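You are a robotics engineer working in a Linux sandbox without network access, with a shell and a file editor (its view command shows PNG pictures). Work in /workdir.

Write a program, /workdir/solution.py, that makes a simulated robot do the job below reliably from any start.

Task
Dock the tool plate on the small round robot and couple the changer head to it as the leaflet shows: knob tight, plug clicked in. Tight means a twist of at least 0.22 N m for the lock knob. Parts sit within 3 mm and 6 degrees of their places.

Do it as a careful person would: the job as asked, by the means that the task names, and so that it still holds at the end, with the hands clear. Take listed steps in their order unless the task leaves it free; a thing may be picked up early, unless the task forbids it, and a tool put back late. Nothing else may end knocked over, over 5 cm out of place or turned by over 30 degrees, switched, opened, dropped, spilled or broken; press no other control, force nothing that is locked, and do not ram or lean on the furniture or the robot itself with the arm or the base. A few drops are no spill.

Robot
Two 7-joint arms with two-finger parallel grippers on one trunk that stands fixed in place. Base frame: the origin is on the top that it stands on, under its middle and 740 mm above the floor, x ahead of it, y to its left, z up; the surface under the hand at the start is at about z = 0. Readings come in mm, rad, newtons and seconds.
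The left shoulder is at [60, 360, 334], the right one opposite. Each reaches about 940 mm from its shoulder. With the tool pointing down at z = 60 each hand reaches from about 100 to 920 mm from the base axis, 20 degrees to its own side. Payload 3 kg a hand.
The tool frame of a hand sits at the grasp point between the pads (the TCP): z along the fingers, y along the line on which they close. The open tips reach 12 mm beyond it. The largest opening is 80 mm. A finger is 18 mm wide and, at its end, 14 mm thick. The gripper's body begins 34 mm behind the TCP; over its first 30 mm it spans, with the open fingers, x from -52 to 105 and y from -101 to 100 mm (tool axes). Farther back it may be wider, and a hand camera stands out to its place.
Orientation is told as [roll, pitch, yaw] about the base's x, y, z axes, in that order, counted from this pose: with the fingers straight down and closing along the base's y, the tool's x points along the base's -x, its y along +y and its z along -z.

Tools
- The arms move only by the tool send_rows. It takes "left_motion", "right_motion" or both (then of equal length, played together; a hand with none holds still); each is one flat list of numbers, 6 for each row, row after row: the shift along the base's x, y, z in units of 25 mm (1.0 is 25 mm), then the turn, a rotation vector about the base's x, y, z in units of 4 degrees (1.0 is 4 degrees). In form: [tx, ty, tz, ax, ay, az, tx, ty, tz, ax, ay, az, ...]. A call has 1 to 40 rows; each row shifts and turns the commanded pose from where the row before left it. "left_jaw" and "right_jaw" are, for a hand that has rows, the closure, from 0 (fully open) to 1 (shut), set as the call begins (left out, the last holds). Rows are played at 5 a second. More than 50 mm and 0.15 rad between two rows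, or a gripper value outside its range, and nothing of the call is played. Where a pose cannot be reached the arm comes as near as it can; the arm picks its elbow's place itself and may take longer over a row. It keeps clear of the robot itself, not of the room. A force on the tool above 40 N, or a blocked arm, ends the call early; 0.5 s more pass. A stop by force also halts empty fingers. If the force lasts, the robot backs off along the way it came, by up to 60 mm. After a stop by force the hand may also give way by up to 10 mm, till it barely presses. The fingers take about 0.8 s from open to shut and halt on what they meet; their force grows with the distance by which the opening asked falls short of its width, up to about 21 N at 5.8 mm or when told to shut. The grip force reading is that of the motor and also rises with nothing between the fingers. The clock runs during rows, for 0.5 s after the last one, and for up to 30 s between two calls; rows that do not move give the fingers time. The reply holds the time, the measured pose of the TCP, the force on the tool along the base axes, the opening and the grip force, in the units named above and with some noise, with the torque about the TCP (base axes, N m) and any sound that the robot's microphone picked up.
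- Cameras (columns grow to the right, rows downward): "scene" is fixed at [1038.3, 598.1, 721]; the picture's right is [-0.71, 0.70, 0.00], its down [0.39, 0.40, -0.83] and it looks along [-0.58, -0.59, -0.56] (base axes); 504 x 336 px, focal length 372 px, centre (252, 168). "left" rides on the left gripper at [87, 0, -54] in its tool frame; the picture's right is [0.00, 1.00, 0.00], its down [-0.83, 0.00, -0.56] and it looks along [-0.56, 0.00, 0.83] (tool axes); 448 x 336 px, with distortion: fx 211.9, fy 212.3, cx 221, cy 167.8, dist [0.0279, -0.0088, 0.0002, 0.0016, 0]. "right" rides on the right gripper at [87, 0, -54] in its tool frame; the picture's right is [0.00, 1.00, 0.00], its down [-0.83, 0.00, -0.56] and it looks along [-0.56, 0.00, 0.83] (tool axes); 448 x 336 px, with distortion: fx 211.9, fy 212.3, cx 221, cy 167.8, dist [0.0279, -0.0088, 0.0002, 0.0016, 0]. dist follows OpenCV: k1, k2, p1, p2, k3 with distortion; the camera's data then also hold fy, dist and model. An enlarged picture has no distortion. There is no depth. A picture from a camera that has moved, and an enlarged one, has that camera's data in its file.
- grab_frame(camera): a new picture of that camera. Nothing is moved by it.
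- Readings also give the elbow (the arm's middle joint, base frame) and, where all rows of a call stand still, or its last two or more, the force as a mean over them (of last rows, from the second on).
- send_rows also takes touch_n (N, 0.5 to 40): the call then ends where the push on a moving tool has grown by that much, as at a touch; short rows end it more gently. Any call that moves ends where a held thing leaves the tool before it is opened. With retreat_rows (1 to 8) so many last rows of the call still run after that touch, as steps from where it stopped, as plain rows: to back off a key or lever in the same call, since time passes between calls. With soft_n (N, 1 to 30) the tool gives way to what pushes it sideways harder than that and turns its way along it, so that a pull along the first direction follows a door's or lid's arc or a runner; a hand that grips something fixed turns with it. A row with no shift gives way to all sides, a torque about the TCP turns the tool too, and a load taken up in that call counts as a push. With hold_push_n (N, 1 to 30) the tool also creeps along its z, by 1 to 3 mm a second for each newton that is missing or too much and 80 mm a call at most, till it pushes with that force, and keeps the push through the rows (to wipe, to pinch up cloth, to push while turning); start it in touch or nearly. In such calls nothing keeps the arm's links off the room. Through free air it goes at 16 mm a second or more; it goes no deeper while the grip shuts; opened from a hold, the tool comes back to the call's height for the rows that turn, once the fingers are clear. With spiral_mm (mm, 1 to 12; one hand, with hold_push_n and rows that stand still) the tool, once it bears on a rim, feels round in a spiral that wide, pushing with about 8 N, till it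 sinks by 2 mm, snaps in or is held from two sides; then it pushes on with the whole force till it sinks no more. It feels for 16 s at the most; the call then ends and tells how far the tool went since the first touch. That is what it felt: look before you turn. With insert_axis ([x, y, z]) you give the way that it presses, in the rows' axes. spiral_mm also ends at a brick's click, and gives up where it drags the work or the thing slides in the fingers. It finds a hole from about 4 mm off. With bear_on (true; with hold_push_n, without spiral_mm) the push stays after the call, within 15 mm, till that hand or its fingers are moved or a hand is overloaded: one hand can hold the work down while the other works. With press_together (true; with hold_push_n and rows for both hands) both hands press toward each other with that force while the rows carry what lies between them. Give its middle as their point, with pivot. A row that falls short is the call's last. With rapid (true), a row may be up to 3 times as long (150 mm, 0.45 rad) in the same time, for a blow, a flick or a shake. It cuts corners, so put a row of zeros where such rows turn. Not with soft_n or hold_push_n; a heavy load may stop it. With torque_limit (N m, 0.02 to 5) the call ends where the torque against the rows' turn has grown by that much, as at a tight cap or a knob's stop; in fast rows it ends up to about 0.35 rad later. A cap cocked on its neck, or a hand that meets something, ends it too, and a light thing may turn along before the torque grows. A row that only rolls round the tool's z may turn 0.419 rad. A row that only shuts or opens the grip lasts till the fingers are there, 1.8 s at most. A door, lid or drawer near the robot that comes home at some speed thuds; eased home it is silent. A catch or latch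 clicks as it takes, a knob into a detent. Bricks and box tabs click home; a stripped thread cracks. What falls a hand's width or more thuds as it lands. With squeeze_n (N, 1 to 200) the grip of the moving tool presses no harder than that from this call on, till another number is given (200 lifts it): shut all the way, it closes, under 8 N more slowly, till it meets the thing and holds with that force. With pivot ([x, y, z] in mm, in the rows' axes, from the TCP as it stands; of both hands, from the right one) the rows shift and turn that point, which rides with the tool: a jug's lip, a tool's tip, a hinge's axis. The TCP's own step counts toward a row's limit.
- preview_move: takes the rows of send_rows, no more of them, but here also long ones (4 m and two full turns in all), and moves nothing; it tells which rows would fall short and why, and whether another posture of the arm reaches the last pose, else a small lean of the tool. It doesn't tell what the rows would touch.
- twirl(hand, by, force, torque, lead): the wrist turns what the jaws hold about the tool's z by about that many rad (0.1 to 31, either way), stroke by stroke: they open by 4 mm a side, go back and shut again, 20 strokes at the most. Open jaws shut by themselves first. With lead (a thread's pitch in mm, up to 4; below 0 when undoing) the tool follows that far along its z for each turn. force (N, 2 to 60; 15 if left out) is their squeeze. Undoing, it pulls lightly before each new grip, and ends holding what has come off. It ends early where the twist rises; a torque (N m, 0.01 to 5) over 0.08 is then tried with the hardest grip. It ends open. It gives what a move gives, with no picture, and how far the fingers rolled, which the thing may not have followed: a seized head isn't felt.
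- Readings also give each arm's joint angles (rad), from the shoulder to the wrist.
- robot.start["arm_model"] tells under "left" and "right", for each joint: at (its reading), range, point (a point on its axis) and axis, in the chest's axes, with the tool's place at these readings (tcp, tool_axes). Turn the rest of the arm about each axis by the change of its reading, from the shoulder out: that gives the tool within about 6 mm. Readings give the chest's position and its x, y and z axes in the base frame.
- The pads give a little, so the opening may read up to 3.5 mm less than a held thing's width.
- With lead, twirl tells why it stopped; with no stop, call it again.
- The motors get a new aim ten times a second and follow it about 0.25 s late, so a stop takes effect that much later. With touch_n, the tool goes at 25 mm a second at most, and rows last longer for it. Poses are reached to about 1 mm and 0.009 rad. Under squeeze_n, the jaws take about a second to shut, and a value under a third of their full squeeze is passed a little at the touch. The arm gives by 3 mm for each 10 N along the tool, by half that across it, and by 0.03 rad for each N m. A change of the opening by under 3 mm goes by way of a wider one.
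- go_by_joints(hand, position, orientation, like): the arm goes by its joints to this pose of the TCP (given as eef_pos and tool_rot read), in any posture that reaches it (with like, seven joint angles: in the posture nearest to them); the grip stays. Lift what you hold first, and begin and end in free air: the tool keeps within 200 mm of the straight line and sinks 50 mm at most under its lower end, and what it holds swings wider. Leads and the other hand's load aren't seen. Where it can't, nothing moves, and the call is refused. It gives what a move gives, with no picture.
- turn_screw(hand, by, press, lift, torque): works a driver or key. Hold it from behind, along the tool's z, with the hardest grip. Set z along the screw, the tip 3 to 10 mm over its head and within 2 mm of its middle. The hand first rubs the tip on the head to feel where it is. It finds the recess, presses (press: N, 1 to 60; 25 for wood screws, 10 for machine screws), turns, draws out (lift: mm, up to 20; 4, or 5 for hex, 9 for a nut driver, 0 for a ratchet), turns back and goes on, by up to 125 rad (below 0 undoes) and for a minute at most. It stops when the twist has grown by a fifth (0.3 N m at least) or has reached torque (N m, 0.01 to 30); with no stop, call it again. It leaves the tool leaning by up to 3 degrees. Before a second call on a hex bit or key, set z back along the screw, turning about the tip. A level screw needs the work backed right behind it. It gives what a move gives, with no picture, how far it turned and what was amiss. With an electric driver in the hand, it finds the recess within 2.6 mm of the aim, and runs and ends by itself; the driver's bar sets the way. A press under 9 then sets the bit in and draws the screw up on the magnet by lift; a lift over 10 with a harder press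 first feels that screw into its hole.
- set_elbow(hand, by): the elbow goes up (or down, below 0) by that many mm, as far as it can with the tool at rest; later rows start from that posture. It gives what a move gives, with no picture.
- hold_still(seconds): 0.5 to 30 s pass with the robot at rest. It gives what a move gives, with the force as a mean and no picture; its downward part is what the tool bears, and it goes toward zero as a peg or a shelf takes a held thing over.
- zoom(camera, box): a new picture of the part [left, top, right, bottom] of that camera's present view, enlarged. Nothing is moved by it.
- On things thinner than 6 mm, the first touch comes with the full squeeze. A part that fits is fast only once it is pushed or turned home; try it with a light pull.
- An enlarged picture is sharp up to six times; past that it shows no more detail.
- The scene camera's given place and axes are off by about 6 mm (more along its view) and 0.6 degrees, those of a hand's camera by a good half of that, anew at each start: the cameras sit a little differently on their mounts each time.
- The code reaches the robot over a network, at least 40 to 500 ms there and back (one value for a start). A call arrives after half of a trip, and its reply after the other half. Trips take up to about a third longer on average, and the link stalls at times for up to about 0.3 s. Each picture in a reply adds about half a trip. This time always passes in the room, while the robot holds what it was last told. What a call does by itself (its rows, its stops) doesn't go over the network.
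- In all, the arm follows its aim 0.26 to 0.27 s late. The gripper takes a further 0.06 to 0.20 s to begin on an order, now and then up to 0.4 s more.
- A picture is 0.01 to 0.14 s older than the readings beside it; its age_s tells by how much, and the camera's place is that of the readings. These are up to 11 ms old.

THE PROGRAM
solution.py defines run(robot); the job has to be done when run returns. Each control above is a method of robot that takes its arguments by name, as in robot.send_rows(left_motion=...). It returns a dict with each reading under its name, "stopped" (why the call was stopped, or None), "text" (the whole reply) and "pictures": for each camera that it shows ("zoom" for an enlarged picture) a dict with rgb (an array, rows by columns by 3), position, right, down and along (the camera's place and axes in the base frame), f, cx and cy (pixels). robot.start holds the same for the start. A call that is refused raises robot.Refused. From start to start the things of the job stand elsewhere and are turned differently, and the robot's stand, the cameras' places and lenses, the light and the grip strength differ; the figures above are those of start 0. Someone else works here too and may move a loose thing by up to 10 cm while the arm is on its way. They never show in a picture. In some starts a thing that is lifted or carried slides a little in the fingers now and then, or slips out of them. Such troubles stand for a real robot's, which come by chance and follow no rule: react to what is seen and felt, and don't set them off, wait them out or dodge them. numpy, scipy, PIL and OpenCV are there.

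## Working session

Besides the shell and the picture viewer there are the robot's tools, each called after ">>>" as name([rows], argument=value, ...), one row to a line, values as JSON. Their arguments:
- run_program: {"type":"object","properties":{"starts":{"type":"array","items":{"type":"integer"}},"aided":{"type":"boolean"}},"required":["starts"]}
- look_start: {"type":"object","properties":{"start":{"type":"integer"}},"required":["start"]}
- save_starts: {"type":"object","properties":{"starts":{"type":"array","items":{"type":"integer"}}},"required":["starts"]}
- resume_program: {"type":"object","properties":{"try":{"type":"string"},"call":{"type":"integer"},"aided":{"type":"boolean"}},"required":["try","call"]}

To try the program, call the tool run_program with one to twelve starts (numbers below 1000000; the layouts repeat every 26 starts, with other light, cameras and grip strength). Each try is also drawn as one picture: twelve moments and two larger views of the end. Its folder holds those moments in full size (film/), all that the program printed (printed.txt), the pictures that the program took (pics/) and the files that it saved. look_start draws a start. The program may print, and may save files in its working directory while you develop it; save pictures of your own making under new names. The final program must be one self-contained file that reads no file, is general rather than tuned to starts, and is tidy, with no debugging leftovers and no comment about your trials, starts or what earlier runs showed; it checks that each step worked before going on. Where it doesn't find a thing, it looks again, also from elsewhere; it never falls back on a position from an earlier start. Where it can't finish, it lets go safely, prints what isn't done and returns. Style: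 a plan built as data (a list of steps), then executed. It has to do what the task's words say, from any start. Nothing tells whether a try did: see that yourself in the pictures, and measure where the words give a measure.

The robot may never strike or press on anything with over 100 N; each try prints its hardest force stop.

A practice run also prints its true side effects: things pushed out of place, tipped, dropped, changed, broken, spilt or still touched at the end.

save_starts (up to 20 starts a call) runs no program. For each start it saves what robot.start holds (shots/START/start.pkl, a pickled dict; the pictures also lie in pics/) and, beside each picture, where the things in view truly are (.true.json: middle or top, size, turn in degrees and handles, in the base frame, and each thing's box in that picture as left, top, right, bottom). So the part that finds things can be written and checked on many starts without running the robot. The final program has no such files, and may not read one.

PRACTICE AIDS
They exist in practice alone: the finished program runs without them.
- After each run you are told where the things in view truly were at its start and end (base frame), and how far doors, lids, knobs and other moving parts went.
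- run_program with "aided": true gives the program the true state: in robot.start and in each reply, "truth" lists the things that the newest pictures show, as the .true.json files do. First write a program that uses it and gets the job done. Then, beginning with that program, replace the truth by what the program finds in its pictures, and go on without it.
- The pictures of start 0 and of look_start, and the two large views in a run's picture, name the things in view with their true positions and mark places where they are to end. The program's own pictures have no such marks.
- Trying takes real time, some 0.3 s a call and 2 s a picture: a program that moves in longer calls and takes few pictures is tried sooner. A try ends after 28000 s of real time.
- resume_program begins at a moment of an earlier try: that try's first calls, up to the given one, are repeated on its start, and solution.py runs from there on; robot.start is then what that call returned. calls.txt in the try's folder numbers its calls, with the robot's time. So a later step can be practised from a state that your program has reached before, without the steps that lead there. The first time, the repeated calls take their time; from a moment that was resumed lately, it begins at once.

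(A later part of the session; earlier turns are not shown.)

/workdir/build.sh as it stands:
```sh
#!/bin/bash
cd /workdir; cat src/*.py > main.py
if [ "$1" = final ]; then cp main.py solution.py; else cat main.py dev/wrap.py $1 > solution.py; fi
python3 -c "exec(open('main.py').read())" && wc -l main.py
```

```bash
cd /workdir; cat src/1_geometry.py; sed -n 1,95p src/2_shapes.py; sed -n 200,240p src/2_shapes.py
```

```text
"""Dock the tool plate on the round robot and couple the changer head to it.

Lengths are in mm and angles in degrees, in the robot's base frame, unless a name says otherwise.
A pose is a 4 x 4 matrix. A hand's state is (x, y, z, yaw, pitch): its fingers always close level.
"""
import copy
import itertools
from contextlib import suppress
from dataclasses import dataclass, field, replace
from functools import lru_cache

import cv2
import numpy as np
from numpy.lib.stride_tricks import sliding_window_view
from scipy.ndimage import gaussian_filter1d
from scipy.optimize import least_squares
from scipy.sparse.csgraph import dijkstra
from scipy.spatial import ConvexHull, KDTree
from scipy.spatial.distance import cdist
from scipy.spatial.transform import Rotation


class Trouble(Exception):
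    """Something did not work out; the step may be tried again."""
    weight = 1


class DeadEnd(Trouble):
    """Every way was tried, so that trying again is less likely to help."""
    weight = 4


def ask(robot, control, **arguments):
    try:
        return getattr(robot, control)(**arguments)
    except robot.Refused as refusal:
        raise Trouble(f"{control} was refused: {refusal}") from refusal


# ------------------------------------------------------------------------------------ geometry

UP = np.array([0.0, 0.0, 1.0])
TOOL_DOWN = np.diag([-1.0, 1.0, -1.0, 1.0])


def pose(place=(0, 0, 0), yaw=0.0, pitch=0.0, roll=0.0):
    matrix = np.eye(4)
    matrix[:3, :3] = Rotation.from_euler("xyz", [roll, pitch, yaw], degrees=True).as_matrix()
    matrix[:3, 3] = place
    return matrix


def tool_poses(states):
    """The tool's poses for an array of hand states."""
    states = np.reshape(states, (-1, 5))
    matrices = np.tile(np.eye(4), (len(states), 1, 1))
    matrices[:, :3, :3] = Rotation.from_euler("yz", states[:, [4, 3]], degrees=True).as_matrix()
    matrices[:, :3, 3] = states[:, :3]
    return matrices @ TOOL_DOWN


def state_of(tool):
    """The hand state nearest to a pose of the tool."""
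    turn = (tool @ TOOL_DOWN)[:3, :3]
    angles = np.degrees([np.arctan2(-turn[0, 1], turn[1, 1]), np.arctan2(-turn[2, 0], turn[2, 2])])
    return np.r_[tool[:3, 3], angles]


def nudge(offsets):
    """A small motion, given as a shift and a rotation vector."""
    matrix = np.eye(4)
    matrix[:3, :3] = cv2.Rodrigues(np.radians(offsets[3:]))[0]
    matrix[:3, 3] = offsets[:3]
    return matrix


def inverse(matrix):
    return np.linalg.inv(matrix)


def moved(matrix, points):
    return np.asarray(points, float) @ matrix[:3, :3].T + matrix[:3, 3]


def length(vectors):
    return np.linalg.norm(vectors, axis=-1)


def unit(vectors):
    return vectors / np.maximum(length(vectors), 1e-9)[..., None]


def heading(vector):
    return np.degrees(np.arctan2(vector[..., 1], vector[..., 0]))


def direction(yaw):
    return np.array([np.cos(np.radians(yaw)), np.sin(np.radians(yaw)), 0.0])


def wrapped(angle):
    return (angle + 180) % 360 - 180


def angle_between(first, second):
    return float(np.degrees(np.arccos(np.clip(first @ second, -1, 1))))


def hull_of(*groups):
    """The corners of the least convex area that holds some groups of flat points."""
    points = np.vstack(groups).astype(np.float32)
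    return cv2.convexHull(points)[:, 0] if len(points) else points


def thinned(points, step):
    """Indices of about one point for each cube of the given size."""
    return np.unique(np.floor(points / step + 0.37).astype(int), axis=0, return_index=True)[1]


# -------------------------------------------------------------------------------------- shapes

CAMERA_IN_TOOL = np.array([[0, -0.827, -0.562, 87], [1, 0, 0, 0], [0, -0.562, 0.827, -54], [0, 0, 0, 1]])


class Solid:
    """A convex piece of one colour."""

    def __init__(self, colour, *corners):
        self.colour = colour
        self.hull = ConvexHull(np.vstack(corners))
        self.corners = self.hull.points[self.hull.vertices]
        self.planes = np.unique(self.hull.equations.round(4) + 0.0, axis=0)

    def edges(self, step):
        """Rows of: a point on an edge, the edge's direction, the normals of its two faces."""
        hull, rows = self.hull, []
        for face, others in enumerate(hull.neighbors):
            for other in others[others > face]:
                first, second = hull.equations[[face, other], :3]
                if first @ second < 0.99999:
                    a, b = hull.points[np.intersect1d(hull.simplices[face], hull.simplices[other])]
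                    count = max(1, round(length(b - a) / step))
                    rows += [np.r_[a + (b - a) * (i + 0.5) / count, unit(b - a), first, second]
                             for i in range(count)]
        return np.array(rows)

    def faces(self, step):
        """Rows of: a point on the surface, the normal there."""
        rows = []
        for (a, b, c), plane in zip(self.hull.points[self.hull.simplices], self.hull.equations):
            count = int(2 * max(length(b - a), length(c - a)) / step) + 1
            u, v = (np.mgrid[:count, :count].reshape(2, -1, 1) + 1 / 3) / count
            points = (a + u * (b - a) + v * (c - a))[(u + v)[:, 0] < 1]
            rows.append(np.c_[points, np.tile(plane[:3], (len(points), 1))])
        rows = np.vstack(rows)
        return rows[thinned(rows[:, :3], step)]

    def distance(self, points):
        """How far points lie outside: exact over a face, too small beside an edge."""
        return (points @ self.planes[:, :3].T + self.planes[:, 3]).max(-1)

    def hides(self, points, eye):
        height = points @ self.planes[:, :3].T + self.planes[:, 3] + 0.3
        climb = (eye - points) @ self.planes[:, :3].T
        crossing = -height / np.where(np.abs(climb) < 1e-9, 1e-9, climb)
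        enter = np.where(climb < 0, crossing, 0).max(1)
        return enter < np.where(climb >= 0, crossing, 1).min(1)


@dataclass
class Mark:
    """A ring on a top or bottom face or, with no inner radius, the mouth of a hole and the colour round it."""
    centre: tuple
    outer: float
    inner: float = 0.0
    colour: str = ""


class Shape:
    """A thing's solids and marks, with points on its edges and faces. Its foot is at z = 0.

    Solids given as bulk take up room, but are too rough to be matched with pictures.
    """

    def __init__(self, solids, marks=(), step=2.5, bulk=()):
        self.solids, self.marks = [*solids, *bulk], marks
        self.corners = np.vstack([solid.corners for solid in self.solids])
        low, high = self.corners.min(0), self.corners.max(0)
        self.size, self.middle = high - low, (low + high) / 2
        self.radius = length(self.corners - self.middle).max()
        edges, faces, colours = [solid.edges(step) for solid in solids], [], []
        for solid in solids:
            rows = solid.faces(step)
            for mark in marks:
                rows = rows[length(rows[:, :3] - mark.centre) > mark.outer + 1]
            faces.append(rows)
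            colours += [solid.colour] * len(rows)
        for mark in marks:
            out, up = circle(1, 0, 28), np.tile(UP if mark.centre[2] else -UP, (28, 1))
            edges += [np.c_[mark.centre + radius * out, np.cross(up, out), up, up]
                      for radius in (mark.inner, mark.outer) if radius]
            if mark.colour:
                radius = (mark.inner + mark.outer) / 2 if mark.inner else mark.outer + 1
                faces.append(np.c_[mark.centre + radius * out, up])
                colours += [mark.colour] * 28
        self.edges, self.faces, self.colours = np.vstack(edges), np.vstack(faces), np.array(colours)
        skin = np.vstack([self.corners, self.edges[:, :3], self.faces[:, :3]]
                         + [solid.faces(step)[:, :3] for solid in bulk])
        self.skin = skin[thinned(skin, max(step, 4))]

    def distance(self, points):
        return np.min([solid.distance(points) for solid in self.solids], axis=0)

    def hides(self, points, eye):

    def hides(self, points, eye):
        back = inverse(self.pose)
        return self.shape.hides(moved(back, points), moved(back, eye))


def doubted(thing, doubt):
    return replace(thing, score=thing.score - doubt)


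def by_score(thing):
    return thing.score


def best_first(things):
    return sorted(things, key=by_score, reverse=True)


def tilt_of(thing):
    return angle_between(thing.pose[:3, 2], UP)


def upright(thing):
    return tilt_of(thing) < 18


def on_edge(thing):
    return 50 < tilt_of(thing) < 140


def on_end(thing):
    return thing.name == "head" and abs(thing.pose[2, 0]) > 0.95


def tipped(rolls=(), pitches=()):
    return [pose(roll=roll) for roll in rolls] + [pose(pitch=pitch) for pitch in pitches]
```

```bash
cd /workdir; sed -n 1,214p src/3_vision.py; sed -n 440,530p src/3_vision.py
```

```text
# -------------------------------------------------------------------------------------- vision

MOUNT_SLACK = np.array([3, 3, 3, 0.4, 0.4, 0.4])
NEUTRAL = np.array([0.2, -0.16])
HUES = {"blue": (134, 0.4), "green": (-150, 0.2), "gold": (-82, 0.22), "orange": (-49, 0.25), "red": (-5, 0.25),
        "blue ink": (124, 0.12), "orange ink": (-28, 0.14)}
FALLEN = {"plate": tipped([90, -90, 122, -122]), "head": tipped([90, -90, 180], [90]), "knob": tipped([90, 180])}
LEANS = (-32, -16, 16, 32)


def ramp(values, low, high):
    return np.clip((values - low) / (high - low), 0, 1).astype(np.float32)


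def blurred(image, sigma):
    return cv2.GaussianBlur(image, (0, 0), sigma)


class Camera:
    """A camera, with what has been learnt of it: its mount's error, and the table's tint in its pictures."""

    def __init__(self, robot, name):
        picture = robot.start["pictures"][name]
        self.robot, self.name = robot, name
        self.size = np.array(picture["rgb"].shape[1::-1])
        self.focal, self.centre = picture["f"], np.array([picture["cx"], picture["cy"]])
        self.mount, self.bias, self.tint = np.zeros(6), np.zeros(3), np.zeros(2)
        self.learn_tint(View(picture, self))

    def learn_tint(self, view):
        """The table is the commonest bluish thing in a wide picture."""
        chroma = view.chroma.reshape(-1, 2) + self.tint
        bluish = chroma[chroma[:, 1] - chroma[:, 0] > 0.2]
        if len(bluish) > 0.04 * len(chroma):
            self.tint = np.median(bluish, axis=0)
            for _ in range(4):
                self.tint = np.median(chroma[length(chroma - self.tint) < 0.08], axis=0)

    def take(self, middle=None, zoom=1.0, hand=None):
        """An enlarged picture, which is free of distortion."""
        half = self.size / 2 / np.clip(zoom, 1.02, 5)
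        middle = np.clip(self.size / 2 if middle is None else middle, half, self.size - half)
        frame = [int(round(value)) for value in (*(middle - half), *(middle + half))]
        return View(ask(self.robot, "zoom", camera=self.name, box=frame)["pictures"]["zoom"], self, hand)


class View:
    """A picture, its camera, and the hand that the camera rides on."""

    def __init__(self, picture, camera, hand=None):
        self.rgb = np.asarray(picture["rgb"], np.float32)
        self.size = np.array(self.rgb.shape[1::-1])
        self.camera, self.hand, self.maps = camera, hand, {}
        self.given = np.eye(4)
        axes = np.array([picture["right"], picture["down"], picture["along"]], float).T
        self.given[:3, :3] = Rotation.from_matrix(axes).as_matrix()
        self.given[:3, 3] = picture["position"] + camera.bias
        self.focal = np.array([picture["f"], picture.get("fy", picture["f"])], float)
        self.centre = np.array([picture["cx"], picture["cy"]], float) - 0.5

    def halved(self):
        if "halved" not in self.maps:
            half = self.maps["halved"] = copy.copy(self)
            half.rgb, half.maps = cv2.pyrDown(self.rgb), {}
            half.size, half.focal, half.centre = np.array(half.rgb.shape[1::-1]), self.focal / 2, self.centre / 2
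        return self.maps["halved"]

    @property
    def chroma(self):
        """Log ratios of red and blue to green, less the table's."""
        logs = np.log(blurred(self.rgb, 0.7) + 4)
        return logs[..., [0, 2]] - logs[..., [1]] - self.camera.tint

    def colour(self, name):
        """For each pixel, from 0 to 1, how well it fits a colour."""
        if name not in self.maps:
            chroma = self.chroma
            tinge = chroma - NEUTRAL
            if name in HUES:
                hue, least = HUES[name]
                fit = ramp(length(tinge), least - 0.07, least + 0.05)
                fit *= ramp(np.abs(wrapped(heading(tinge) - hue)), 26, 14)
            elif name.startswith("not "):
                fit = 1 - self.colour(name[4:])
            elif name == "table":
                fit = ramp(length(chroma), 0.12, 0.06)
            elif name == "print":
                fit = ramp(blurred(self.edge_maps().max(0) * self.colour("white"), 5), 0.2, 0.55)
            elif name == "black":
                fit = ramp(length(chroma - NEUTRAL / 2), 0.32, 0.2)
            else:
                fit = ramp(length(tinge), 0.19, 0.11)
            self.maps[name] = fit
        return self.maps[name]

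    def oddness(self, span):
        """How far each pixel stands out, in light or colour, from what lies within some pixels of it."""
        logs = np.log(blurred(self.rgb, 0.8) + 8)
        excess = logs - cv2.medianBlur((logs * 44 + 0.5).astype(np.uint8), 2 * int(span) + 1) / 44
        light, warmth = np.abs(excess.mean(2)), np.abs(excess[..., 0] - excess[..., 2])
        return np.maximum(ramp(light, 0.05, 0.25), ramp(warmth, 0.08, 0.17))

    def edge_maps(self):
        """For eight directions, how clearly an edge crosses each pixel or its neighbours."""
        if "edges" not in self.maps:
            smooth = blurred(self.rgb, 0.7)
            dx, dy = (cv2.Sobel(smooth, cv2.CV_32F, *order) / 8 for order in ((1, 0), (0, 1)))
            xx, yy, xy = (dx * dx).sum(2), (dy * dy).sum(2), (dx * dy).sum(2)
            strength = ramp(np.sqrt(xx + yy) / (smooth.mean(2) + 25), 0.012, 0.05)
            angle = np.arctan2(2 * xy, xx - yy) / 2
            maps = [strength * ramp(np.abs(np.cos(angle - k * np.pi / 8)), 0.75, 0.96) for k in range(8)]
            self.maps["edges"] = np.array([(cv2.dilate(each, None) + blurred(each, 1)) / 2 for each in maps])
        return self.maps["edges"]

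    @property
    def pose(self):
        return self.given @ nudge(self.camera.mount)

    @property
    def eye(self):
        return self.pose[:3, 3]

    def project(self, points, camera=None):
        camera = self.pose if camera is None else camera
        local = (points - camera[:3, 3]) @ camera[:3, :3]
        return self.centre + self.focal * local[..., :2] / np.maximum(local[..., 2:], 1e-3)

    def at_height(self, pixels, z):
        """Where the rays through these pixels meet a level."""
        flat = (np.asarray(pixels, float) - self.centre) / self.focal
        rays = np.concatenate([flat, np.ones_like(flat[..., :1])], -1) @ self.pose[:3, :3].T
        return self.eye + rays * (z - self.eye[2]) / np.minimum(rays[..., 2:], -1e-3)

    def scale(self, point):
        """Pixels for each mm at that point."""
        return self.focal[0] / max((point - self.eye) @ self.pose[:3, 2], 1)

    def shows(self, points, others=()):
        pixels, eye = self.project(points), self.eye
        seen = ((pixels > 2) & (pixels < self.size - 3)).all(1)
        for other in [*others, *([self.hand] if self.hand else [])]:
            seen[seen] = ~other.hides(points[seen], eye)
        return seen


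def outline(thing, view, others=()):
    """The edge points that a view should show: in the thing's frame, as pixels, with their normals."""
    edges = thing.shape.edges
    eye = moved(inverse(thing.pose), view.eye)
    sight = unit(eye - edges[:, :3])
    first, second = ((edges[:, i:i + 3] * sight).sum(1) for i in (6, 9))
    bend = (edges[:, 6:9] * edges[:, 9:]).sum(1)
    creased = (np.minimum(first, second) > 0) & ((bend < 0.5) | (bend > 0.99999))
    edges = edges[(first * second < 0) | creased]
    edges = edges[view.shows(moved(thing.pose, edges[:, :3]), [thing, *others])]
    pixels = view.project(moved(thing.pose, edges[:, :3]))
    along = unit(view.project(moved(thing.pose, edges[:, :3] + 0.05 * edges[:, 3:6])) - pixels)
    return edges[:, :3], pixels, along[:, ::-1] * (1, -1)


def patches(thing, view, others=()):
    """For each of a thing's colours, pixels at which a view should show it. Sides that mirror are left out."""
    faces, colours = thing.shape.faces, thing.shape.colours
    facing = (faces[:, 3:] * unit(moved(inverse(thing.pose), view.eye) - faces[:, :3])).sum(1) > 0.35
    facing &= (faces[:, 3:] @ thing.pose[2, :3] > 0.7) | np.isin(colours, ("grey", "black", "steel"), invert=True)
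    result = {}
    for colour in sorted(set(colours[facing]) - {""}):
        points = moved(thing.pose, faces[facing & (colours == colour), :3])
        points = points[::len(points) // 50 + 1]
        points = points[view.shows(points, [thing, *others])]
        if len(points) > 3:
            result[colour] = view.project(points)
    return result


def surround(thing, view, others=()):
    """Pixels just outside a thing, where the table should show if the thing stands on it."""
    hull = cv2.convexHull(view.project(moved(thing.pose, thing.shape.corners)).astype(np.float32))[:, 0]
    hull = np.r_[hull, hull[:1]]
    run = np.r_[0, np.cumsum(length(np.diff(hull, axis=0)))]
    pixels = np.stack([np.interp(np.linspace(0, run[-1], 40, endpoint=False), run, each) for each in hull.T], 1)
    pixels += 5.5 * unit(pixels - pixels.mean(0))
    spots = view.at_height(pixels, 0)
    near, grazing = length(spots - thing.middle) < thing.shape.radius + 200, unit(view.eye - spots)[:, 2] < 0.33
    return pixels[view.shows(spots, others) & near & ~grazing]


def colour_score(thing, view, others=()):
    """How well a thing's colours fit a picture. If none should show, that counts only a little against it."""
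    fits = [sample(view.colour(colour), pixels[None]).mean() for colour, pixels in patches(thing, view, others).items()]
    return float(np.mean(fits)) if fits else 0.8


def sample(image, pixels):
    pixels = pixels.astype(np.float32)
    return cv2.remap(image, pixels[..., 0], pixels[..., 1], cv2.INTER_LINEAR, borderMode=cv2.BORDER_REPLICATE)


def nearest_edges(view, pixels, normals, reach):
    """For each pixel: the distance along its normal to the clearest edge nearby, and how clear that is."""
    steps = np.arange(-reach - 2, reach + 2.01, 0.5)
    profile = sample(view.rgb, pixels[:, None] + steps[:, None] * normals[:, None])
    slope = length(gaussian_filter1d(profile, 1.6, axis=1, order=1))[:, 3:-3]
    steps = steps[3:-3]
    before, here, after = slope[:, :-2], slope[:, 1:-1], slope[:, 2:]
    peaks = np.where((here >= before) & (here > after), here, 0)
    best = (np.sqrt(peaks) * np.exp(-0.7 * (steps[1:-1] / reach) ** 2)).argmax(1)
    before, peak, after = (values[np.arange(len(best)), best] for values in (before, peaks, after))
    fraction = np.clip(0.25 * (before - after) / np.minimum(before - 2 * peak + after, -1e-6), -0.25, 0.25)
    contrast = peak / (profile.mean((1, 2)) + 25)
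    return steps[best + 1] + fraction, np.clip((contrast - 0.006) / 0.02, 0, 1)


def refine(thing, views, slack, others=(), axes=None, reaches=(5, 3, 2), mount_slack=np.zeros(6)):


def ring_pixels(centre, view):
    """Where a picture shows the middles of the two rings on the round robot that stands near a place."""
    steps = np.arange(-100, 100, 0.5)
    grid = centre + np.dstack([*np.meshgrid(steps, steps), np.full((len(steps),) * 2, 100)])
    radii = np.hypot(*np.mgrid[-40:41, -40:41]) / 2
    band = np.exp(-0.5 * ((radii - 13.5) / 1.5) ** 2)
    stencil = band / band.sum() - (radii < 20) / (radii < 20).sum()
    matches = [cv2.filter2D(sample(view.colour(ring.colour), view.project(grid)), -1, stencil) for ring in RINGS]
    middles = np.array([grid.reshape(-1, 3)[match.argmax()] for match in matches])
    clear = min(match.max() for match in matches) > 0.17 and abs(length(middles[1] - middles[0]) - 76) < 15
    return view.project(middles) if clear else None


def find_rings(centre, view):
    """The round robot, if a picture shows its rings."""
    pixels = ring_pixels(centre, view)
    if pixels is None:
        return None
    blue, orange = view.at_height(pixels, 100)
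    return Thing("round robot", pose((blue + orange) / 2 - 100 * UP, heading(orange - blue)))


def tune_camera(rings, views):
    """Correct a hand camera's mount until its pictures of the round robot agree. Returns the round robot."""
    sightings = [(view, ring_pixels(rings.pose[:3, 3], view)) for view in views]
    sightings = [(view, pixels) for view, pixels in sightings if pixels is not None]
    if len(sightings) < 4:
        raise Trouble("too few pictures show the rings")

    def placed(values):
        return rings.pose @ pose((values[0], values[1], 0), values[2])

    def residuals(values):
        middles = moved(placed(values), [ring.centre for ring in RINGS])
        misses = [view.project(middles, view.given @ nudge(values[3:])) - pixels for view, pixels in sightings]
        return np.r_[np.ravel(misses), 0.5 * values[3:] / MOUNT_SLACK]

    values = least_squares(residuals, np.full(9, 1e-3), loss="soft_l1").x
    views[0].camera.mount[:] = values[3:]
    return refine(rings.at(placed(values)), views, [1, 1, 0, 0, 0, 0.5], reaches=(3, 2), mount_slack=MOUNT_SLACK / 2)


def leaflet_guesses(view):
    """Poses at which the leaflet's foot runs along a straight border of the table's colour."""
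    guesses = []
    for border in table_region(view):
        corners = view.at_height(cv2.approxPolyDP(border, 2.0, True)[:, 0], 0)
        for first, second in zip(corners, np.roll(corners, 1, axis=0)):
            if 70 < length(second - first) < 470:
                for start, end in ((first, second), (second, first)):
                    turn = pose(yaw=heading(end - start))
                    guesses += [pose(start - moved(turn, (-210, -95, 0))) @ turn,
                                pose(end - moved(turn, (210, -95, 0))) @ turn]
    return [Thing("leaflet", guess) for guess in guesses if length(guess[:2, 3]) < 1300]


def leaflet_support(leaflet, view, others):
    """How much of a leaflet's outline a picture shows against the table, with print inside it."""
    board = moved(leaflet.pose, leaflet.shape.faces[::5, :3])
    inside = view.project(board[view.shows(board, [leaflet, *others])])[None]
    _, pixels, normals = outline(leaflet, view, others) if inside.size > 8 else (None, [], None)
    if len(pixels) < 5:
        return 0.0
    outward = 4 * normals * np.sign(((pixels - view.project(board.mean(0))) * normals).sum(1))[:, None]
    table = view.colour("table")
    border = (sample(table, (pixels + outward)[None]) - 2 * sample(table, (pixels - outward)[None])).sum()
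    return float(border + (sample(view.colour("print"), inside) - sample(table, inside) - 0.2).sum())


def find_leaflet(views, work, others):
    """The leaflet, which faces the work, if the pictures show it."""
    guesses = [guess for view in views for guess in leaflet_guesses(view)]
    guesses = [guess for guess in guesses if moved(inverse(guess.pose), work)[1] < 0]
    for _ in range(2):
        for guess in guesses:
            guess.score = sum(leaflet_support(guess, view, others) for view in views)
        guesses = best_first(guesses)[:4]
        best = guesses[0] if guesses and guesses[0].score > 20 else None
        guesses += [refine(guess, views, [15, 15, 0, 0, 0, 4], others, reaches=(8, 4)) for guess in guesses]
    return best
```

```bash
cd /workdir; ./build.sh final && python3 dev/lint.py; cp -r src src_038; cp solution.py solution_038.py; cmp main.py solution.py; grep -nE "truth|open\(|pickle|dprint|TODO" solution.py; ls runs | sed 's/.*start//' | sort -n | uniq | tail -3
```

```text
2242 main.py
unused __post_init__ 303
Counter({115: 33, 120: 9})
217
218
219
```

>>> run_program(starts=[220,221,222,223,224,225,226,227,228,229,230,231])

```text
start 220: the program ran to its end; ended at 501 s after 287 calls; force stops 0; side effects: none; picture: runs/038_start220/film.png
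truly, at the start (base frame, mm): blue rest post middle [773.0, 25.0, 25.0], turned -95.0 degrees; orange rest post middle [324.0, 113.0, 25.0], turned -154.0 degrees; oval tool plate middle [442.0, 170.0, 27.0], turned 70.0 degrees; guide pin middle [604.0, 62.0, 18.0], turned 66.0 degrees; guide pin middle [572.0, 23.0, 18.0], turned -123.0 degrees; changer head middle [151.0, -101.0, 13.0], turned -179.0 degrees; lock knob middle [267.0, 104.0, 9.0], turned 97.0 degrees; code plug middle [651.0, -148.0, 22.0], turned 69.0 degrees; peg holder middle [670.0, -60.0, 9.0], turned -180.0 degrees; small round robot middle [400.0, -80.0, 50.0], turned -180.0 degrees; leaflet middle [778.0, -338.0, 133.0], turned 163.0 degrees
truly, at the end (base frame, mm): blue rest post middle [438.0, -80.0, 113.0], turned -14.0 degrees; oval tool plate middle [400.0, -80.0, 151.0], turned -180.0 degrees; guide pin middle [420.0, -95.0, 146.0], turned 79.0 degrees; guide pin middle [380.0, -95.0, 146.0], turned -58.0 degrees; changer head middle [403.0, -80.0, 153.0], turned -179.0 degrees; lock knob middle [400.0, -80.0, 175.0], turned 70.0 degrees; code plug middle [337.0, -80.0, 178.0], turned 55.0 degrees; small round robot middle [400.0, -80.0, 50.0], turned 180.0 degrees; peg holder middle [670.0, -60.0, 9.0], turned -180.0 degrees
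blue post: done
orange post: done
plate: done
pin 1: done
pin 2: done
head: done
knob: tightened with 0.38 N m
knob: done
plug: done
The job is done.

start 221: the program ran to its end; ended at 549 s after 317 calls; force stops 0; side effects: none; picture: runs/038_start221/film.png
truly, at the start (base frame, mm): blue rest post middle [556.0, -14.0, 25.0], turned 0.0 degrees; orange rest post middle [578.0, 32.0, 25.0], turned 127.0 degrees; oval tool plate middle [160.0, 141.0, 27.0], turned 113.0 degrees; guide pin middle [498.0, 140.0, 18.0], turned -92.0 degrees; guide pin middle [594.0, -136.0, 18.0], turned 52.0 degrees; changer head middle [157.0, -105.0, 13.0], turned -119.0 degrees; lock knob middle [577.0, 166.0, 9.0], turned 1.0 degrees; code plug middle [787.0, 86.0, 22.0], turned 109.0 degrees; small round robot middle [400.0, -80.0, 50.0], turned -180.0 degrees; leaflet middle [676.0, -363.0, 133.0], turned 173.0 degrees; peg holder middle [670.0, -60.0, 9.0], turned -180.0 degrees
truly, at the end (base frame, mm): blue rest post middle [438.0, -80.0, 113.0], turned 76.0 degrees; orange rest post middle [362.0, -80.0, 113.0], turned 147.0 degrees; oval tool plate middle [400.0, -80.0, 151.0], turned -179.0 degrees; guide pin middle [420.0, -94.0, 146.0], turned -41.0 degrees; guide pin middle [380.0, -95.0, 146.0], turned 82.0 degrees; changer head middle [401.0, -79.0, 153.0], turned -179.0 degrees; lock knob middle [400.0, -80.0, 175.0], turned 63.0 degrees; code plug middle [335.0, -81.0, 178.0], turned 97.0 degrees; small round robot middle [400.0, -80.0, 50.0], turned 180.0 degrees; leaflet middle [676.0, -363.0, 133.0], turned 173.0 degrees; peg holder middle [670.0, -60.0, 9.0], turned -180.0 degrees
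blue post: done
orange post: done
plate: done
pin 1: done
pin 2: done
head: done
knob: tightened with 0.40 N m
knob: done
plug: the plug has left the fingers
plug: done
The job is done.

start 222: the program ran to its end; ended at 552 s after 296 calls; force stops 0; side effects: none; picture: runs/038_start222/film.png
truly, at the start (base frame, mm): blue rest post middle [377.0, 295.0, 25.0], turned 43.0 degrees; orange rest post middle [592.0, 139.0, 25.0], turned 99.0 degrees; oval tool plate middle [206.0, -302.0, 27.0], turned 33.0 degrees; guide pin middle [493.0, 7.0, 18.0], turned -44.0 degrees; guide pin middle [320.0, 53.0, 18.0], turned -61.0 degrees; changer head middle [541.0, -344.0, 13.0], turned -11.0 degrees; lock knob middle [251.0, -42.0, 9.0], turned 116.0 degrees; code plug middle [559.0, 220.0, 22.0], turned 47.0 degrees; small round robot middle [430.0, -150.0, 50.0], turned -90.0 degrees; leaflet middle [744.0, 159.0, 133.0], turned -93.0 degrees; peg holder middle [410.0, 120.0, 9.0], turned -90.0 degrees
truly, at the end (base frame, mm): blue rest post middle [430.0, -111.0, 113.0], turned 146.0 degrees; orange rest post middle [430.0, -188.0, 113.0], turned 11.0 degrees; oval tool plate middle [430.0, -149.0, 151.0], turned -90.0 degrees; changer head middle [430.0, -147.0, 153.0], turned -90.0 degrees; lock knob middle [430.0, -149.0, 175.0], turned 177.0 degrees; code plug middle [430.0, -213.0, 178.0], turned -72.0 degrees; peg holder middle [410.0, 120.0, 9.0], turned -90.0 degrees; small round robot middle [430.0, -150.0, 50.0], turned -90.0 degrees; leaflet middle [744.0, 159.0, 133.0], turned -93.0 degrees
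blue post: done
orange post: done
plate: the plate has left the fingers
plate: done
pin 1: done
pin 2: done
head: done
knob: tightened with 0.35 N m
knob: done
plug: done
The job is done.

start 223: the program ran to its end; ended at 523 s after 292 calls; force stops 0; side effects: none; picture: runs/038_start223/film.png
truly, at the start (base frame, mm): blue rest post middle [749.0, 60.0, 25.0], turned 116.0 degrees; orange rest post middle [713.0, -142.0, 25.0], turned -151.0 degrees; oval tool plate middle [261.0, 131.0, 27.0], turned -3.0 degrees; guide pin middle [589.0, -149.0, 18.0], turned -121.0 degrees; guide pin middle [570.0, 34.0, 18.0], turned 120.0 degrees; changer head middle [113.0, -143.0, 13.0], turned 101.0 degrees; lock knob middle [593.0, 133.0, 9.0], turned 143.0 degrees; code plug middle [388.0, 157.0, 22.0], turned -146.0 degrees; small round robot middle [400.0, -80.0, 50.0], turned -180.0 degrees; leaflet middle [576.0, -334.0, 133.0], turned 177.0 degrees; peg holder middle [670.0, -60.0, 9.0], turned -180.0 degrees
truly, at the end (base frame, mm): blue rest post middle [438.0, -80.0, 113.0], turned -140.0 degrees; orange rest post middle [362.0, -80.0, 113.0], turned -148.0 degrees; oval tool plate middle [400.0, -80.0, 151.0], turned -179.0 degrees; guide pin middle [380.0, -95.0, 146.0], turned 165.0 degrees; guide pin middle [421.0, -95.0, 146.0], turned 8.0 degrees; changer head middle [402.0, -80.0, 153.0], turned -180.0 degrees; lock knob middle [400.0, -80.0, 175.0], turned -144.0 degrees; code plug middle [336.0, -81.0, 178.0], turned -117.0 degrees; small round robot middle [400.0, -80.0, 50.0], turned 180.0 degrees; leaflet middle [576.0, -334.0, 133.0], turned 177.0 degrees; peg holder middle [670.0, -60.0, 9.0], turned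 -180.0 degrees
blue post: done
orange post: done
plate: done
pin 1: done
pin 2: done
head: done
knob: tightened with 0.36 N m
knob: done
plug: done
The job is done.

start 224: the program ran to its end; ended at 631 s after 319 calls; force stops 0; side effects: none; picture: runs/038_start224/film.png
truly, at the start (base frame, mm): blue rest post middle [662.0, -162.0, 25.0], turned -71.0 degrees; orange rest post middle [566.0, -28.0, 25.0], turned -170.0 degrees; oval tool plate middle [497.0, 158.0, 27.0], turned -18.0 degrees; guide pin middle [562.0, -159.0, 18.0], turned -177.0 degrees; guide pin middle [580.0, 226.0, 18.0], turned 3.0 degrees; changer head middle [191.0, -86.0, 13.0], turned 92.0 degrees; lock knob middle [589.0, -223.0, 9.0], turned -97.0 degrees; code plug middle [606.0, 72.0, 22.0], turned 91.0 degrees; leaflet middle [602.0, -378.0, 133.0], turned -179.0 degrees; small round robot middle [400.0, -80.0, 50.0], turned -180.0 degrees; peg holder middle [670.0, -60.0, 9.0], turned -180.0 degrees
truly, at the end (base frame, mm): blue rest post middle [438.0, -80.0, 113.0], turned 80.0 degrees; orange rest post middle [362.0, -80.0, 113.0], turned 145.0 degrees; oval tool plate middle [400.0, -80.0, 151.0], turned -180.0 degrees; guide pin middle [380.0, -95.0, 146.0], turned 94.0 degrees; guide pin middle [420.0, -95.0, 146.0], turned 124.0 degrees; changer head middle [402.0, -80.0, 153.0], turned 180.0 degrees; lock knob middle [400.0, -80.0, 175.0], turned 56.0 degrees; code plug middle [336.0, -80.0, 178.0], turned -165.0 degrees; small round robot middle [400.0, -80.0, 50.0], turned 180.0 degrees
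blue post: done
orange post: done
plate: done
pin 1: done
pin 2: done
head: done
knob: tightened with 0.36 N m
knob: done
plug: done
The job is done.

start 225: the program ran to its end; ended at 700 s after 346 calls; force stops 0; side effects: none; picture: runs/038_start225/film.png
truly, at the start (base frame, mm): blue rest post middle [624.0, 54.0, 25.0], turned 17.0 degrees; orange rest post middle [785.0, 29.0, 25.0], turned 55.0 degrees; oval tool plate middle [312.0, 203.0, 27.0], turned -8.0 degrees; guide pin middle [782.0, -222.0, 18.0], turned 0.0 degrees; guide pin middle [596.0, 96.0, 18.0], turned 73.0 degrees; changer head middle [208.0, -66.0, 13.0], turned -42.0 degrees; lock knob middle [554.0, 146.0, 9.0], turned -53.0 degrees; code plug middle [608.0, -95.0, 22.0], turned 14.0 degrees; peg holder middle [720.0, -60.0, 9.0], turned -180.0 degrees; leaflet middle [597.0, -383.0, 133.0], turned 178.0 degrees; small round robot middle [450.0, -80.0, 50.0], turned -180.0 degrees
truly, at the end (base frame, mm): blue rest post middle [488.0, -80.0, 113.0], turned 34.0 degrees; orange rest post middle [412.0, -80.0, 113.0], turned 55.0 degrees; oval tool plate middle [450.0, -80.0, 151.0], turned -180.0 degrees; guide pin middle [430.0, -95.0, 146.0], turned 12.0 degrees; guide pin middle [470.0, -95.0, 146.0], turned 90.0 degrees; changer head middle [451.0, -80.0, 153.0], turned -180.0 degrees; lock knob middle [450.0, -80.0, 175.0], turned -52.0 degrees; code plug middle [385.0, -81.0, 178.0], turned 119.0 degrees; small round robot middle [450.0, -80.0, 50.0], turned 180.0 degrees; leaflet middle [597.0, -383.0, 133.0], turned 178.0 degrees
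blue post: done
orange post: done
plate: the plate has left the fingers
plate: done
pin 1: done
pin 2: done
head: done
knob: tightened with 0.34 N m
knob: done
plug: the plug is not where it was
plug: done
The job is done.

start 226: the program ran to its end; ended at 552 s after 290 calls; force stops 0; side effects: none; picture: runs/038_start226/film.png
truly, at the start (base frame, mm): blue rest post middle [484.0, -12.0, 25.0], turned 79.0 degrees; orange rest post middle [477.0, 57.0, 25.0], turned -31.0 degrees; oval tool plate middle [297.0, -418.0, 27.0], turned 95.0 degrees; guide pin middle [447.0, 19.0, 18.0], turned 46.0 degrees; guide pin middle [258.0, -22.0, 18.0], turned 18.0 degrees; changer head middle [559.0, -414.0, 13.0], turned 88.0 degrees; lock knob middle [184.0, -26.0, 9.0], turned -102.0 degrees; code plug middle [239.0, 52.0, 22.0], turned 166.0 degrees; leaflet middle [626.0, -67.0, 133.0], turned -92.0 degrees; small round robot middle [380.0, -200.0, 50.0], turned -90.0 degrees; peg holder middle [360.0, 70.0, 9.0], turned -90.0 degrees
truly, at the end (base frame, mm): blue rest post middle [380.0, -162.0, 113.0], turned -44.0 degrees; orange rest post middle [380.0, -238.0, 113.0], turned -146.0 degrees; oval tool plate middle [380.0, -200.0, 151.0], turned -89.0 degrees; guide pin middle [394.0, -220.0, 146.0], turned 104.0 degrees; changer head middle [379.0, -198.0, 153.0], turned -90.0 degrees; lock knob middle [380.0, -200.0, 175.0], turned -56.0 degrees; code plug middle [379.0, -264.0, 178.0], turned -105.0 degrees; peg holder middle [360.0, 70.0, 9.0], turned -90.0 degrees; leaflet middle [626.0, -67.0, 133.0], turned -92.0 degrees; small round robot middle [380.0, -200.0, 50.0], turned -90.0 degrees
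blue post: done
orange post: done
plate: done
pin 1: done
pin 2: done
head: done
knob: tightened with 0.35 N m
knob: done
plug: done
The job is done.

start 227: the program ran to its end; ended at 663 s after 310 calls; force stops 0; side effects: none; picture: runs/038_start227/film.png
truly, at the start (base frame, mm): blue rest post middle [493.0, 38.0, 25.0], turned -92.0 degrees; orange rest post middle [338.0, 36.0, 25.0], turned -80.0 degrees; oval tool plate middle [339.0, -366.0, 27.0], turned 76.0 degrees; guide pin middle [273.0, -39.0, 18.0], turned 103.0 degrees; changer head middle [571.0, -404.0, 13.0], turned 94.0 degrees; lock knob middle [273.0, 84.0, 9.0], turned 81.0 degrees; code plug middle [482.0, 243.0, 22.0], turned 159.0 degrees; leaflet middle [718.0, 42.0, 133.0], turned -80.0 degrees; peg holder middle [410.0, 120.0, 9.0], turned -90.0 degrees; small round robot middle [430.0, -150.0, 50.0], turned -90.0 degrees
truly, at the end (base frame, mm): blue rest post middle [430.0, -112.0, 113.0], turned -102.0 degrees; orange rest post middle [430.0, -188.0, 113.0], turned -79.0 degrees; oval tool plate middle [430.0, -150.0, 151.0], turned -91.0 degrees; changer head middle [431.0, -148.0, 153.0], turned -91.0 degrees; lock knob middle [430.0, -150.0, 175.0], turned 52.0 degrees; code plug middle [430.0, -214.0, 179.0], turned 158.0 degrees; peg holder middle [410.0, 120.0, 9.0], turned -90.0 degrees; small round robot middle [430.0, -150.0, 50.0], turned -90.0 degrees; leaflet middle [718.0, 42.0, 133.0], turned -80.0 degrees
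blue post: done
orange post: done
plate: done
pin 1: the pin 1 has left the fingers
pin 1: done
pin 2: done
head: done
knob: tightened with 0.36 N m
knob: done
plug: done
The job is done.

start 228: the program ran to its end; ended at 535 s after 293 calls; force stops 0; side effects: none; picture: runs/038_start228/film.png
truly, at the start (base frame, mm): blue rest post middle [708.0, 81.0, 25.0], turned -7.0 degrees; orange rest post middle [785.0, -161.0, 25.0], turned -42.0 degrees; oval tool plate middle [148.0, 142.0, 27.0], turned 4.0 degrees; guide pin middle [638.0, 84.0, 18.0], turned 52.0 degrees; guide pin middle [601.0, 152.0, 18.0], turned 89.0 degrees; changer head middle [141.0, -87.0, 13.0], turned -107.0 degrees; lock knob middle [510.0, 102.0, 9.0], turned -16.0 degrees; code plug middle [625.0, -143.0, 22.0], turned 11.0 degrees; small round robot middle [400.0, -80.0, 50.0], turned -180.0 degrees; peg holder middle [670.0, -60.0, 9.0], turned -180.0 degrees; leaflet middle [551.0, -375.0, 133.0], turned -175.0 degrees
truly, at the end (base frame, mm): blue rest post middle [438.0, -80.0, 113.0], turned 102.0 degrees; orange rest post middle [362.0, -80.0, 113.0], turned 123.0 degrees; oval tool plate middle [400.0, -80.0, 151.0], turned 180.0 degrees; guide pin middle [420.0, -95.0, 146.0], turned 156.0 degrees; guide pin middle [380.0, -95.0, 146.0], turned 73.0 degrees; changer head middle [402.0, -80.0, 153.0], turned 180.0 degrees; lock knob middle [400.0, -80.0, 175.0], turned 31.0 degrees; code plug middle [336.0, -80.0, 178.0], turned -19.0 degrees; small round robot middle [400.0, -80.0, 50.0], turned 180.0 degrees; peg holder middle [670.0, -60.0, 9.0], turned -180.0 degrees; leaflet middle [551.0, -375.0, 133.0], turned -175.0 degrees
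blue post: done
orange post: done
plate: done
pin 1: done
pin 2: done
head: done
knob: tightened with 0.35 N m
knob: done
plug: done
The job is done.

start 229: the program ran to its end; ended at 648 s after 302 calls; force stops 0; side effects: none; picture: runs/038_start229/film.png
truly, at the start (base frame, mm): blue rest post middle [743.0, -170.0, 25.0], turned -6.0 degrees; orange rest post middle [557.0, -45.0, 25.0], turned 39.0 degrees; oval tool plate middle [235.0, 154.0, 27.0], turned -11.0 degrees; guide pin middle [568.0, 239.0, 18.0], turned 16.0 degrees; guide pin middle [685.0, 74.0, 18.0], turned -140.0 degrees; changer head middle [182.0, -102.0, 13.0], turned 98.0 degrees; lock knob middle [461.0, 102.0, 9.0], turned -86.0 degrees; code plug middle [608.0, 107.0, 22.0], turned 171.0 degrees; leaflet middle [709.0, -354.0, 133.0], turned 171.0 degrees; small round robot middle [400.0, -80.0, 50.0], turned -180.0 degrees; peg holder middle [670.0, -60.0, 9.0], turned -180.0 degrees
truly, at the end (base frame, mm): blue rest post middle [438.0, -80.0, 113.0], turned 146.0 degrees; orange rest post middle [362.0, -80.0, 113.0], turned 69.0 degrees; oval tool plate middle [401.0, -80.0, 151.0], turned -180.0 degrees; guide pin middle [420.0, -94.0, 146.0], turned 49.0 degrees; guide pin middle [381.0, -95.0, 146.0], turned 178.0 degrees; changer head middle [403.0, -80.0, 153.0], turned -180.0 degrees; lock knob middle [401.0, -80.0, 175.0], turned -101.0 degrees; code plug middle [337.0, -80.0, 178.0], turned -114.0 degrees; small round robot middle [400.0, -80.0, 50.0], turned 180.0 degrees; leaflet middle [709.0, -354.0, 133.0], turned 171.0 degrees; peg holder middle [670.0, -60.0, 9.0], turned -180.0 degrees
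blue post: done
orange post: done
plate: done
pin 1: done
pin 2: done
head: done
knob: tightened with 0.36 N m
knob: done
plug: done
The job is done.

start 230: the program ran to its end; ended at 524 s after 283 calls; force stops 0; side effects: none; picture: runs/038_start230/film.png
truly, at the start (base frame, mm): blue rest post middle [610.0, -178.0, 25.0], turned -118.0 degrees; orange rest post middle [710.0, -191.0, 25.0], turned 138.0 degrees; oval tool plate middle [212.0, 16.0, 27.0], turned -147.0 degrees; guide pin middle [856.0, -57.0, 18.0], turned 94.0 degrees; guide pin middle [533.0, 115.0, 18.0], turned 126.0 degrees; changer head middle [182.0, -142.0, 13.0], turned 4.0 degrees; lock knob middle [652.0, 212.0, 9.0], turned 68.0 degrees; code plug middle [612.0, -20.0, 22.0], turned -47.0 degrees; leaflet middle [578.0, -350.0, 133.0], turned -175.0 degrees; small round robot middle [450.0, -80.0, 50.0], turned -180.0 degrees; peg holder middle [720.0, -60.0, 9.0], turned -180.0 degrees
truly, at the end (base frame, mm): blue rest post middle [488.0, -80.0, 113.0], turned -168.0 degrees; orange rest post middle [412.0, -80.0, 113.0], turned -56.0 degrees; oval tool plate middle [450.0, -79.0, 151.0], turned -180.0 degrees; guide pin middle [470.0, -95.0, 146.0], turned 34.0 degrees; guide pin middle [430.0, -95.0, 146.0], turned 106.0 degrees; changer head middle [452.0, -80.0, 153.0], turned -180.0 degrees; lock knob middle [450.0, -79.0, 175.0], turned -35.0 degrees; code plug middle [385.0, -79.0, 178.0], turned 29.0 degrees; leaflet middle [578.0, -350.0, 133.0], turned -175.0 degrees; small round robot middle [450.0, -80.0, 50.0], turned 180.0 degrees; peg holder middle [720.0, -60.0, 9.0], turned -180.0 degrees
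blue post: done
orange post: done
plate: done
pin 1: done
pin 2: done
head: done
knob: tightened with 0.36 N m
knob: done
plug: done
The job is done.

start 231: the program ran to its end; ended at 816 s after 531 calls; force stops 0; side effects: none; picture: runs/038_start231/film.png
truly, at the start (base frame, mm): blue rest post middle [790.0, -167.0, 25.0], turned 62.0 degrees; orange rest post middle [660.0, -153.0, 25.0], turned 95.0 degrees; oval tool plate middle [373.0, 161.0, 27.0], turned 166.0 degrees; guide pin middle [709.0, 194.0, 18.0], turned 154.0 degrees; guide pin middle [696.0, -161.0, 18.0], turned 135.0 degrees; changer head middle [244.0, -17.0, 13.0], turned -161.0 degrees; lock knob middle [847.0, 65.0, 9.0], turned -143.0 degrees; code plug middle [682.0, 144.0, 22.0], turned -73.0 degrees; leaflet middle [659.0, -361.0, 133.0], turned -174.0 degrees; small round robot middle [500.0, -80.0, 50.0], turned -180.0 degrees
truly, at the end (base frame, mm): blue rest post middle [538.0, -80.0, 113.0], turned -147.0 degrees; orange rest post middle [462.0, -80.0, 113.0], turned 35.0 degrees; oval tool plate middle [500.0, -80.0, 151.0], turned 179.0 degrees; guide pin middle [520.0, -95.0, 146.0], turned -176.0 degrees; guide pin middle [480.0, -95.0, 146.0], turned -178.0 degrees; changer head middle [502.0, -80.0, 153.0], turned 179.0 degrees; lock knob middle [500.0, -80.0, 175.0], turned -59.0 degrees; code plug middle [436.0, -79.0, 178.0], turned 170.0 degrees; small round robot middle [500.0, -80.0, 50.0], turned 180.0 degrees; leaflet middle [659.0, -361.0, 133.0], turned -174.0 degrees
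blue post: done
orange post: done
plate: done
pin 1: done
pin 2: the pin 2 has left the fingers
pin 2: the pin 2 is not where it was
pin 2: the pin 2 has left the fingers
pin 2: the pin 2 has left the fingers
pin 2: done
head: done
knob: tightened with 0.36 N m
knob: done
plug: the plug has left the fingers
plug: the plug is not where it was
plug: done
The job is done.
```

```bash
cd /workdir; tail -22 runs/038_start227/calls.txt | cut -c1-260; for s in $(seq 220 231); do echo -n "$s: "; grep -ciE "click|snap" runs/038_start$s/calls.txt | tr '\n' ' '; grep -ciE "thud|crack|pop" runs/038_start$s/calls.txt; done; ls runs/038_start227/pics | tail -4
```

```text
289 629.8 s send_rows
290 631.2 s send_rows
291 632.0 s preview_move
292 637.6 s send_rows
293 638.9 s send_rows
294 639.3 s zoom
295 641.0 s send_rows
296 642.0 s send_rows
297 643.1 s send_rows
298 644.9 s send_rows
299 646.8 s send_rows
300 649.2 s send_rows
301 652.1 s send_rows
302 653.1 s send_rows
303 654.2 s send_rows
304 655.2 s send_rows
305 656.3 s send_rows
306 657.9 s send_rows
307 659.4 s send_rows
308 659.7 s zoom
309 660.5 s preview_move
310 662.7 s send_rows
220: 0 0
221: 0 0
222: 0 0
223: 0 0
224: 0 0
225: 0 0
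226: 0 0
227: 0 0
228: 0 0
229: 0 0
230: 0 0
231: 0 0
339_zoom.json
339_zoom.png
354_zoom.json
354_zoom.png
```

View /workdir/runs/038_start227/film.png

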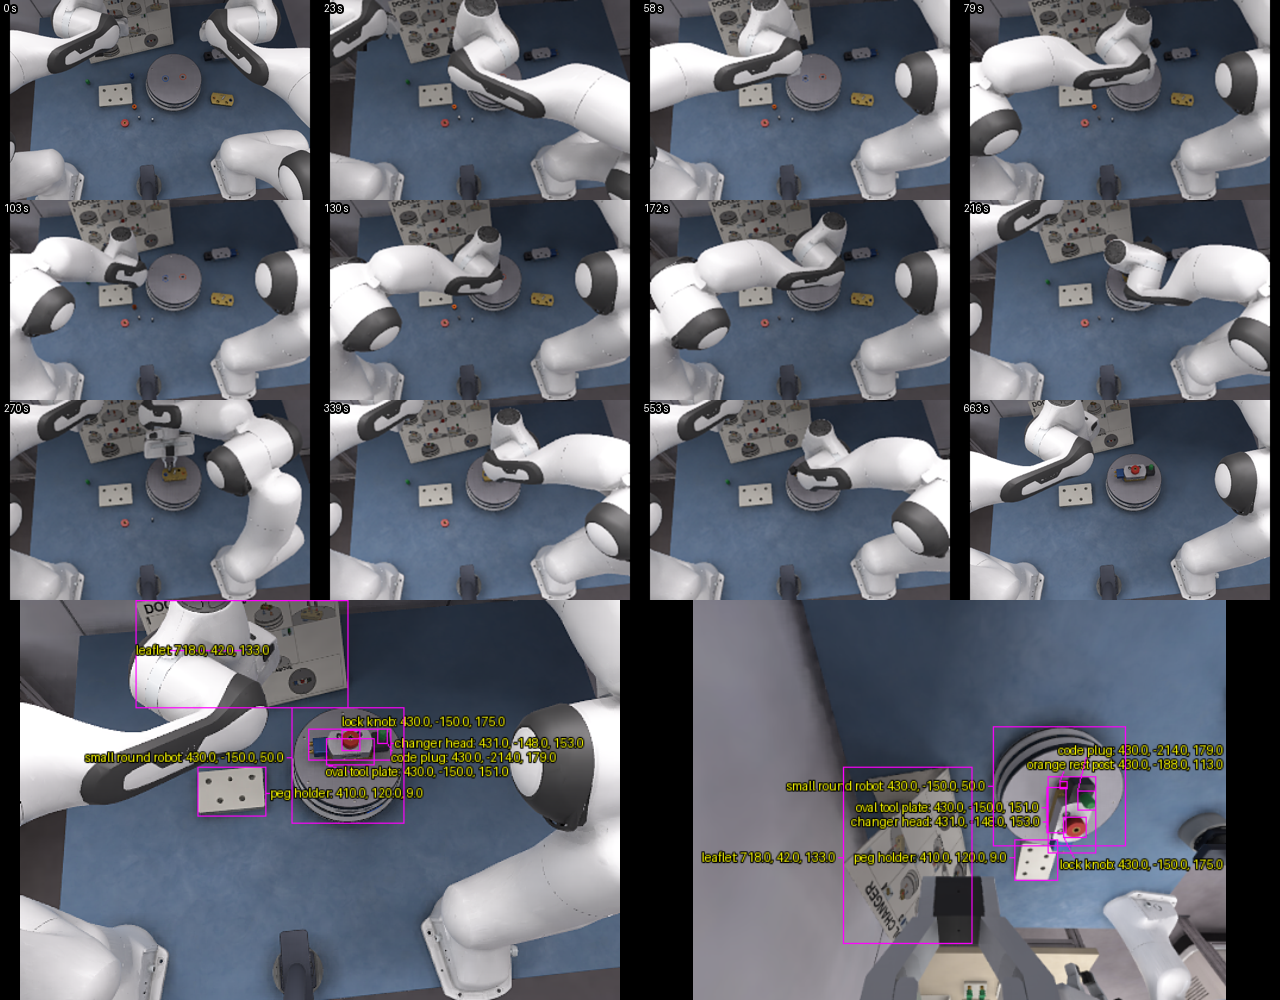

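```bash
cd /workdir; for s in $(seq 220 231); do echo -n "$s: "; tac runs/038_start$s/calls.txt | sed '/zoom/q' | tac | awk '{printf "%s ",$4}'; echo; done; cat > /tmp/a.py <<'E'
import glob,cv2,numpy as np
ims=[]
for s in (222,226,227,231):
    F=sorted(glob.glob('/workdir/runs/038_start%d/pics/*_zoom.png'%s))
    for f in F[-2:]:
        im=cv2.resize(cv2.imread(f),(336,252),interpolation=cv2.INTER_AREA); cv2.putText(im,'%d %s'%(s,f.split('/')[-1][:3]),(2,14),0,.5,(0,255,255),1); ims.append(im)
cv2.imwrite('/workdir/v/a.png',np.vstack([np.hstack(ims[i:i+4]) for i in range(0,len(ims),4)]))
ims=[]
for s in (222,226,227):
    F=sorted(glob.glob('/workdir/runs/038_start%d/pics/*_zoom.png'%s))
    for f in F[-13:-7]:
        im=cv2.resize(cv2.imread(f),(224,168),interpolation=cv2.INTER_AREA); cv2.putText(im,'%d %s'%(s,f.split('/')[-1][:3]),(2,14),0,.5,(0,255,255),1); ims.append(im)
A=cv2.imread('/workdir/v/a.png')
cv2.imwrite('/workdir/v/a.png',np.vstack([A]+[np.hstack(ims[i:i+6]) for i in range(0,len(ims),6)]))
E
python3 /tmp/a.py
```

```text
220: zoom preview_move send_rows 
221: zoom preview_move send_rows 
222: zoom preview_move send_rows 
223: zoom preview_move send_rows 
224: zoom preview_move send_rows 
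225: zoom preview_move send_rows 
226: zoom preview_move send_rows 
227: zoom preview_move send_rows 
228: zoom preview_move send_rows 
229: zoom preview_move send_rows 
230: zoom preview_move send_rows 
231: zoom preview_move send_rows send_rows 
```

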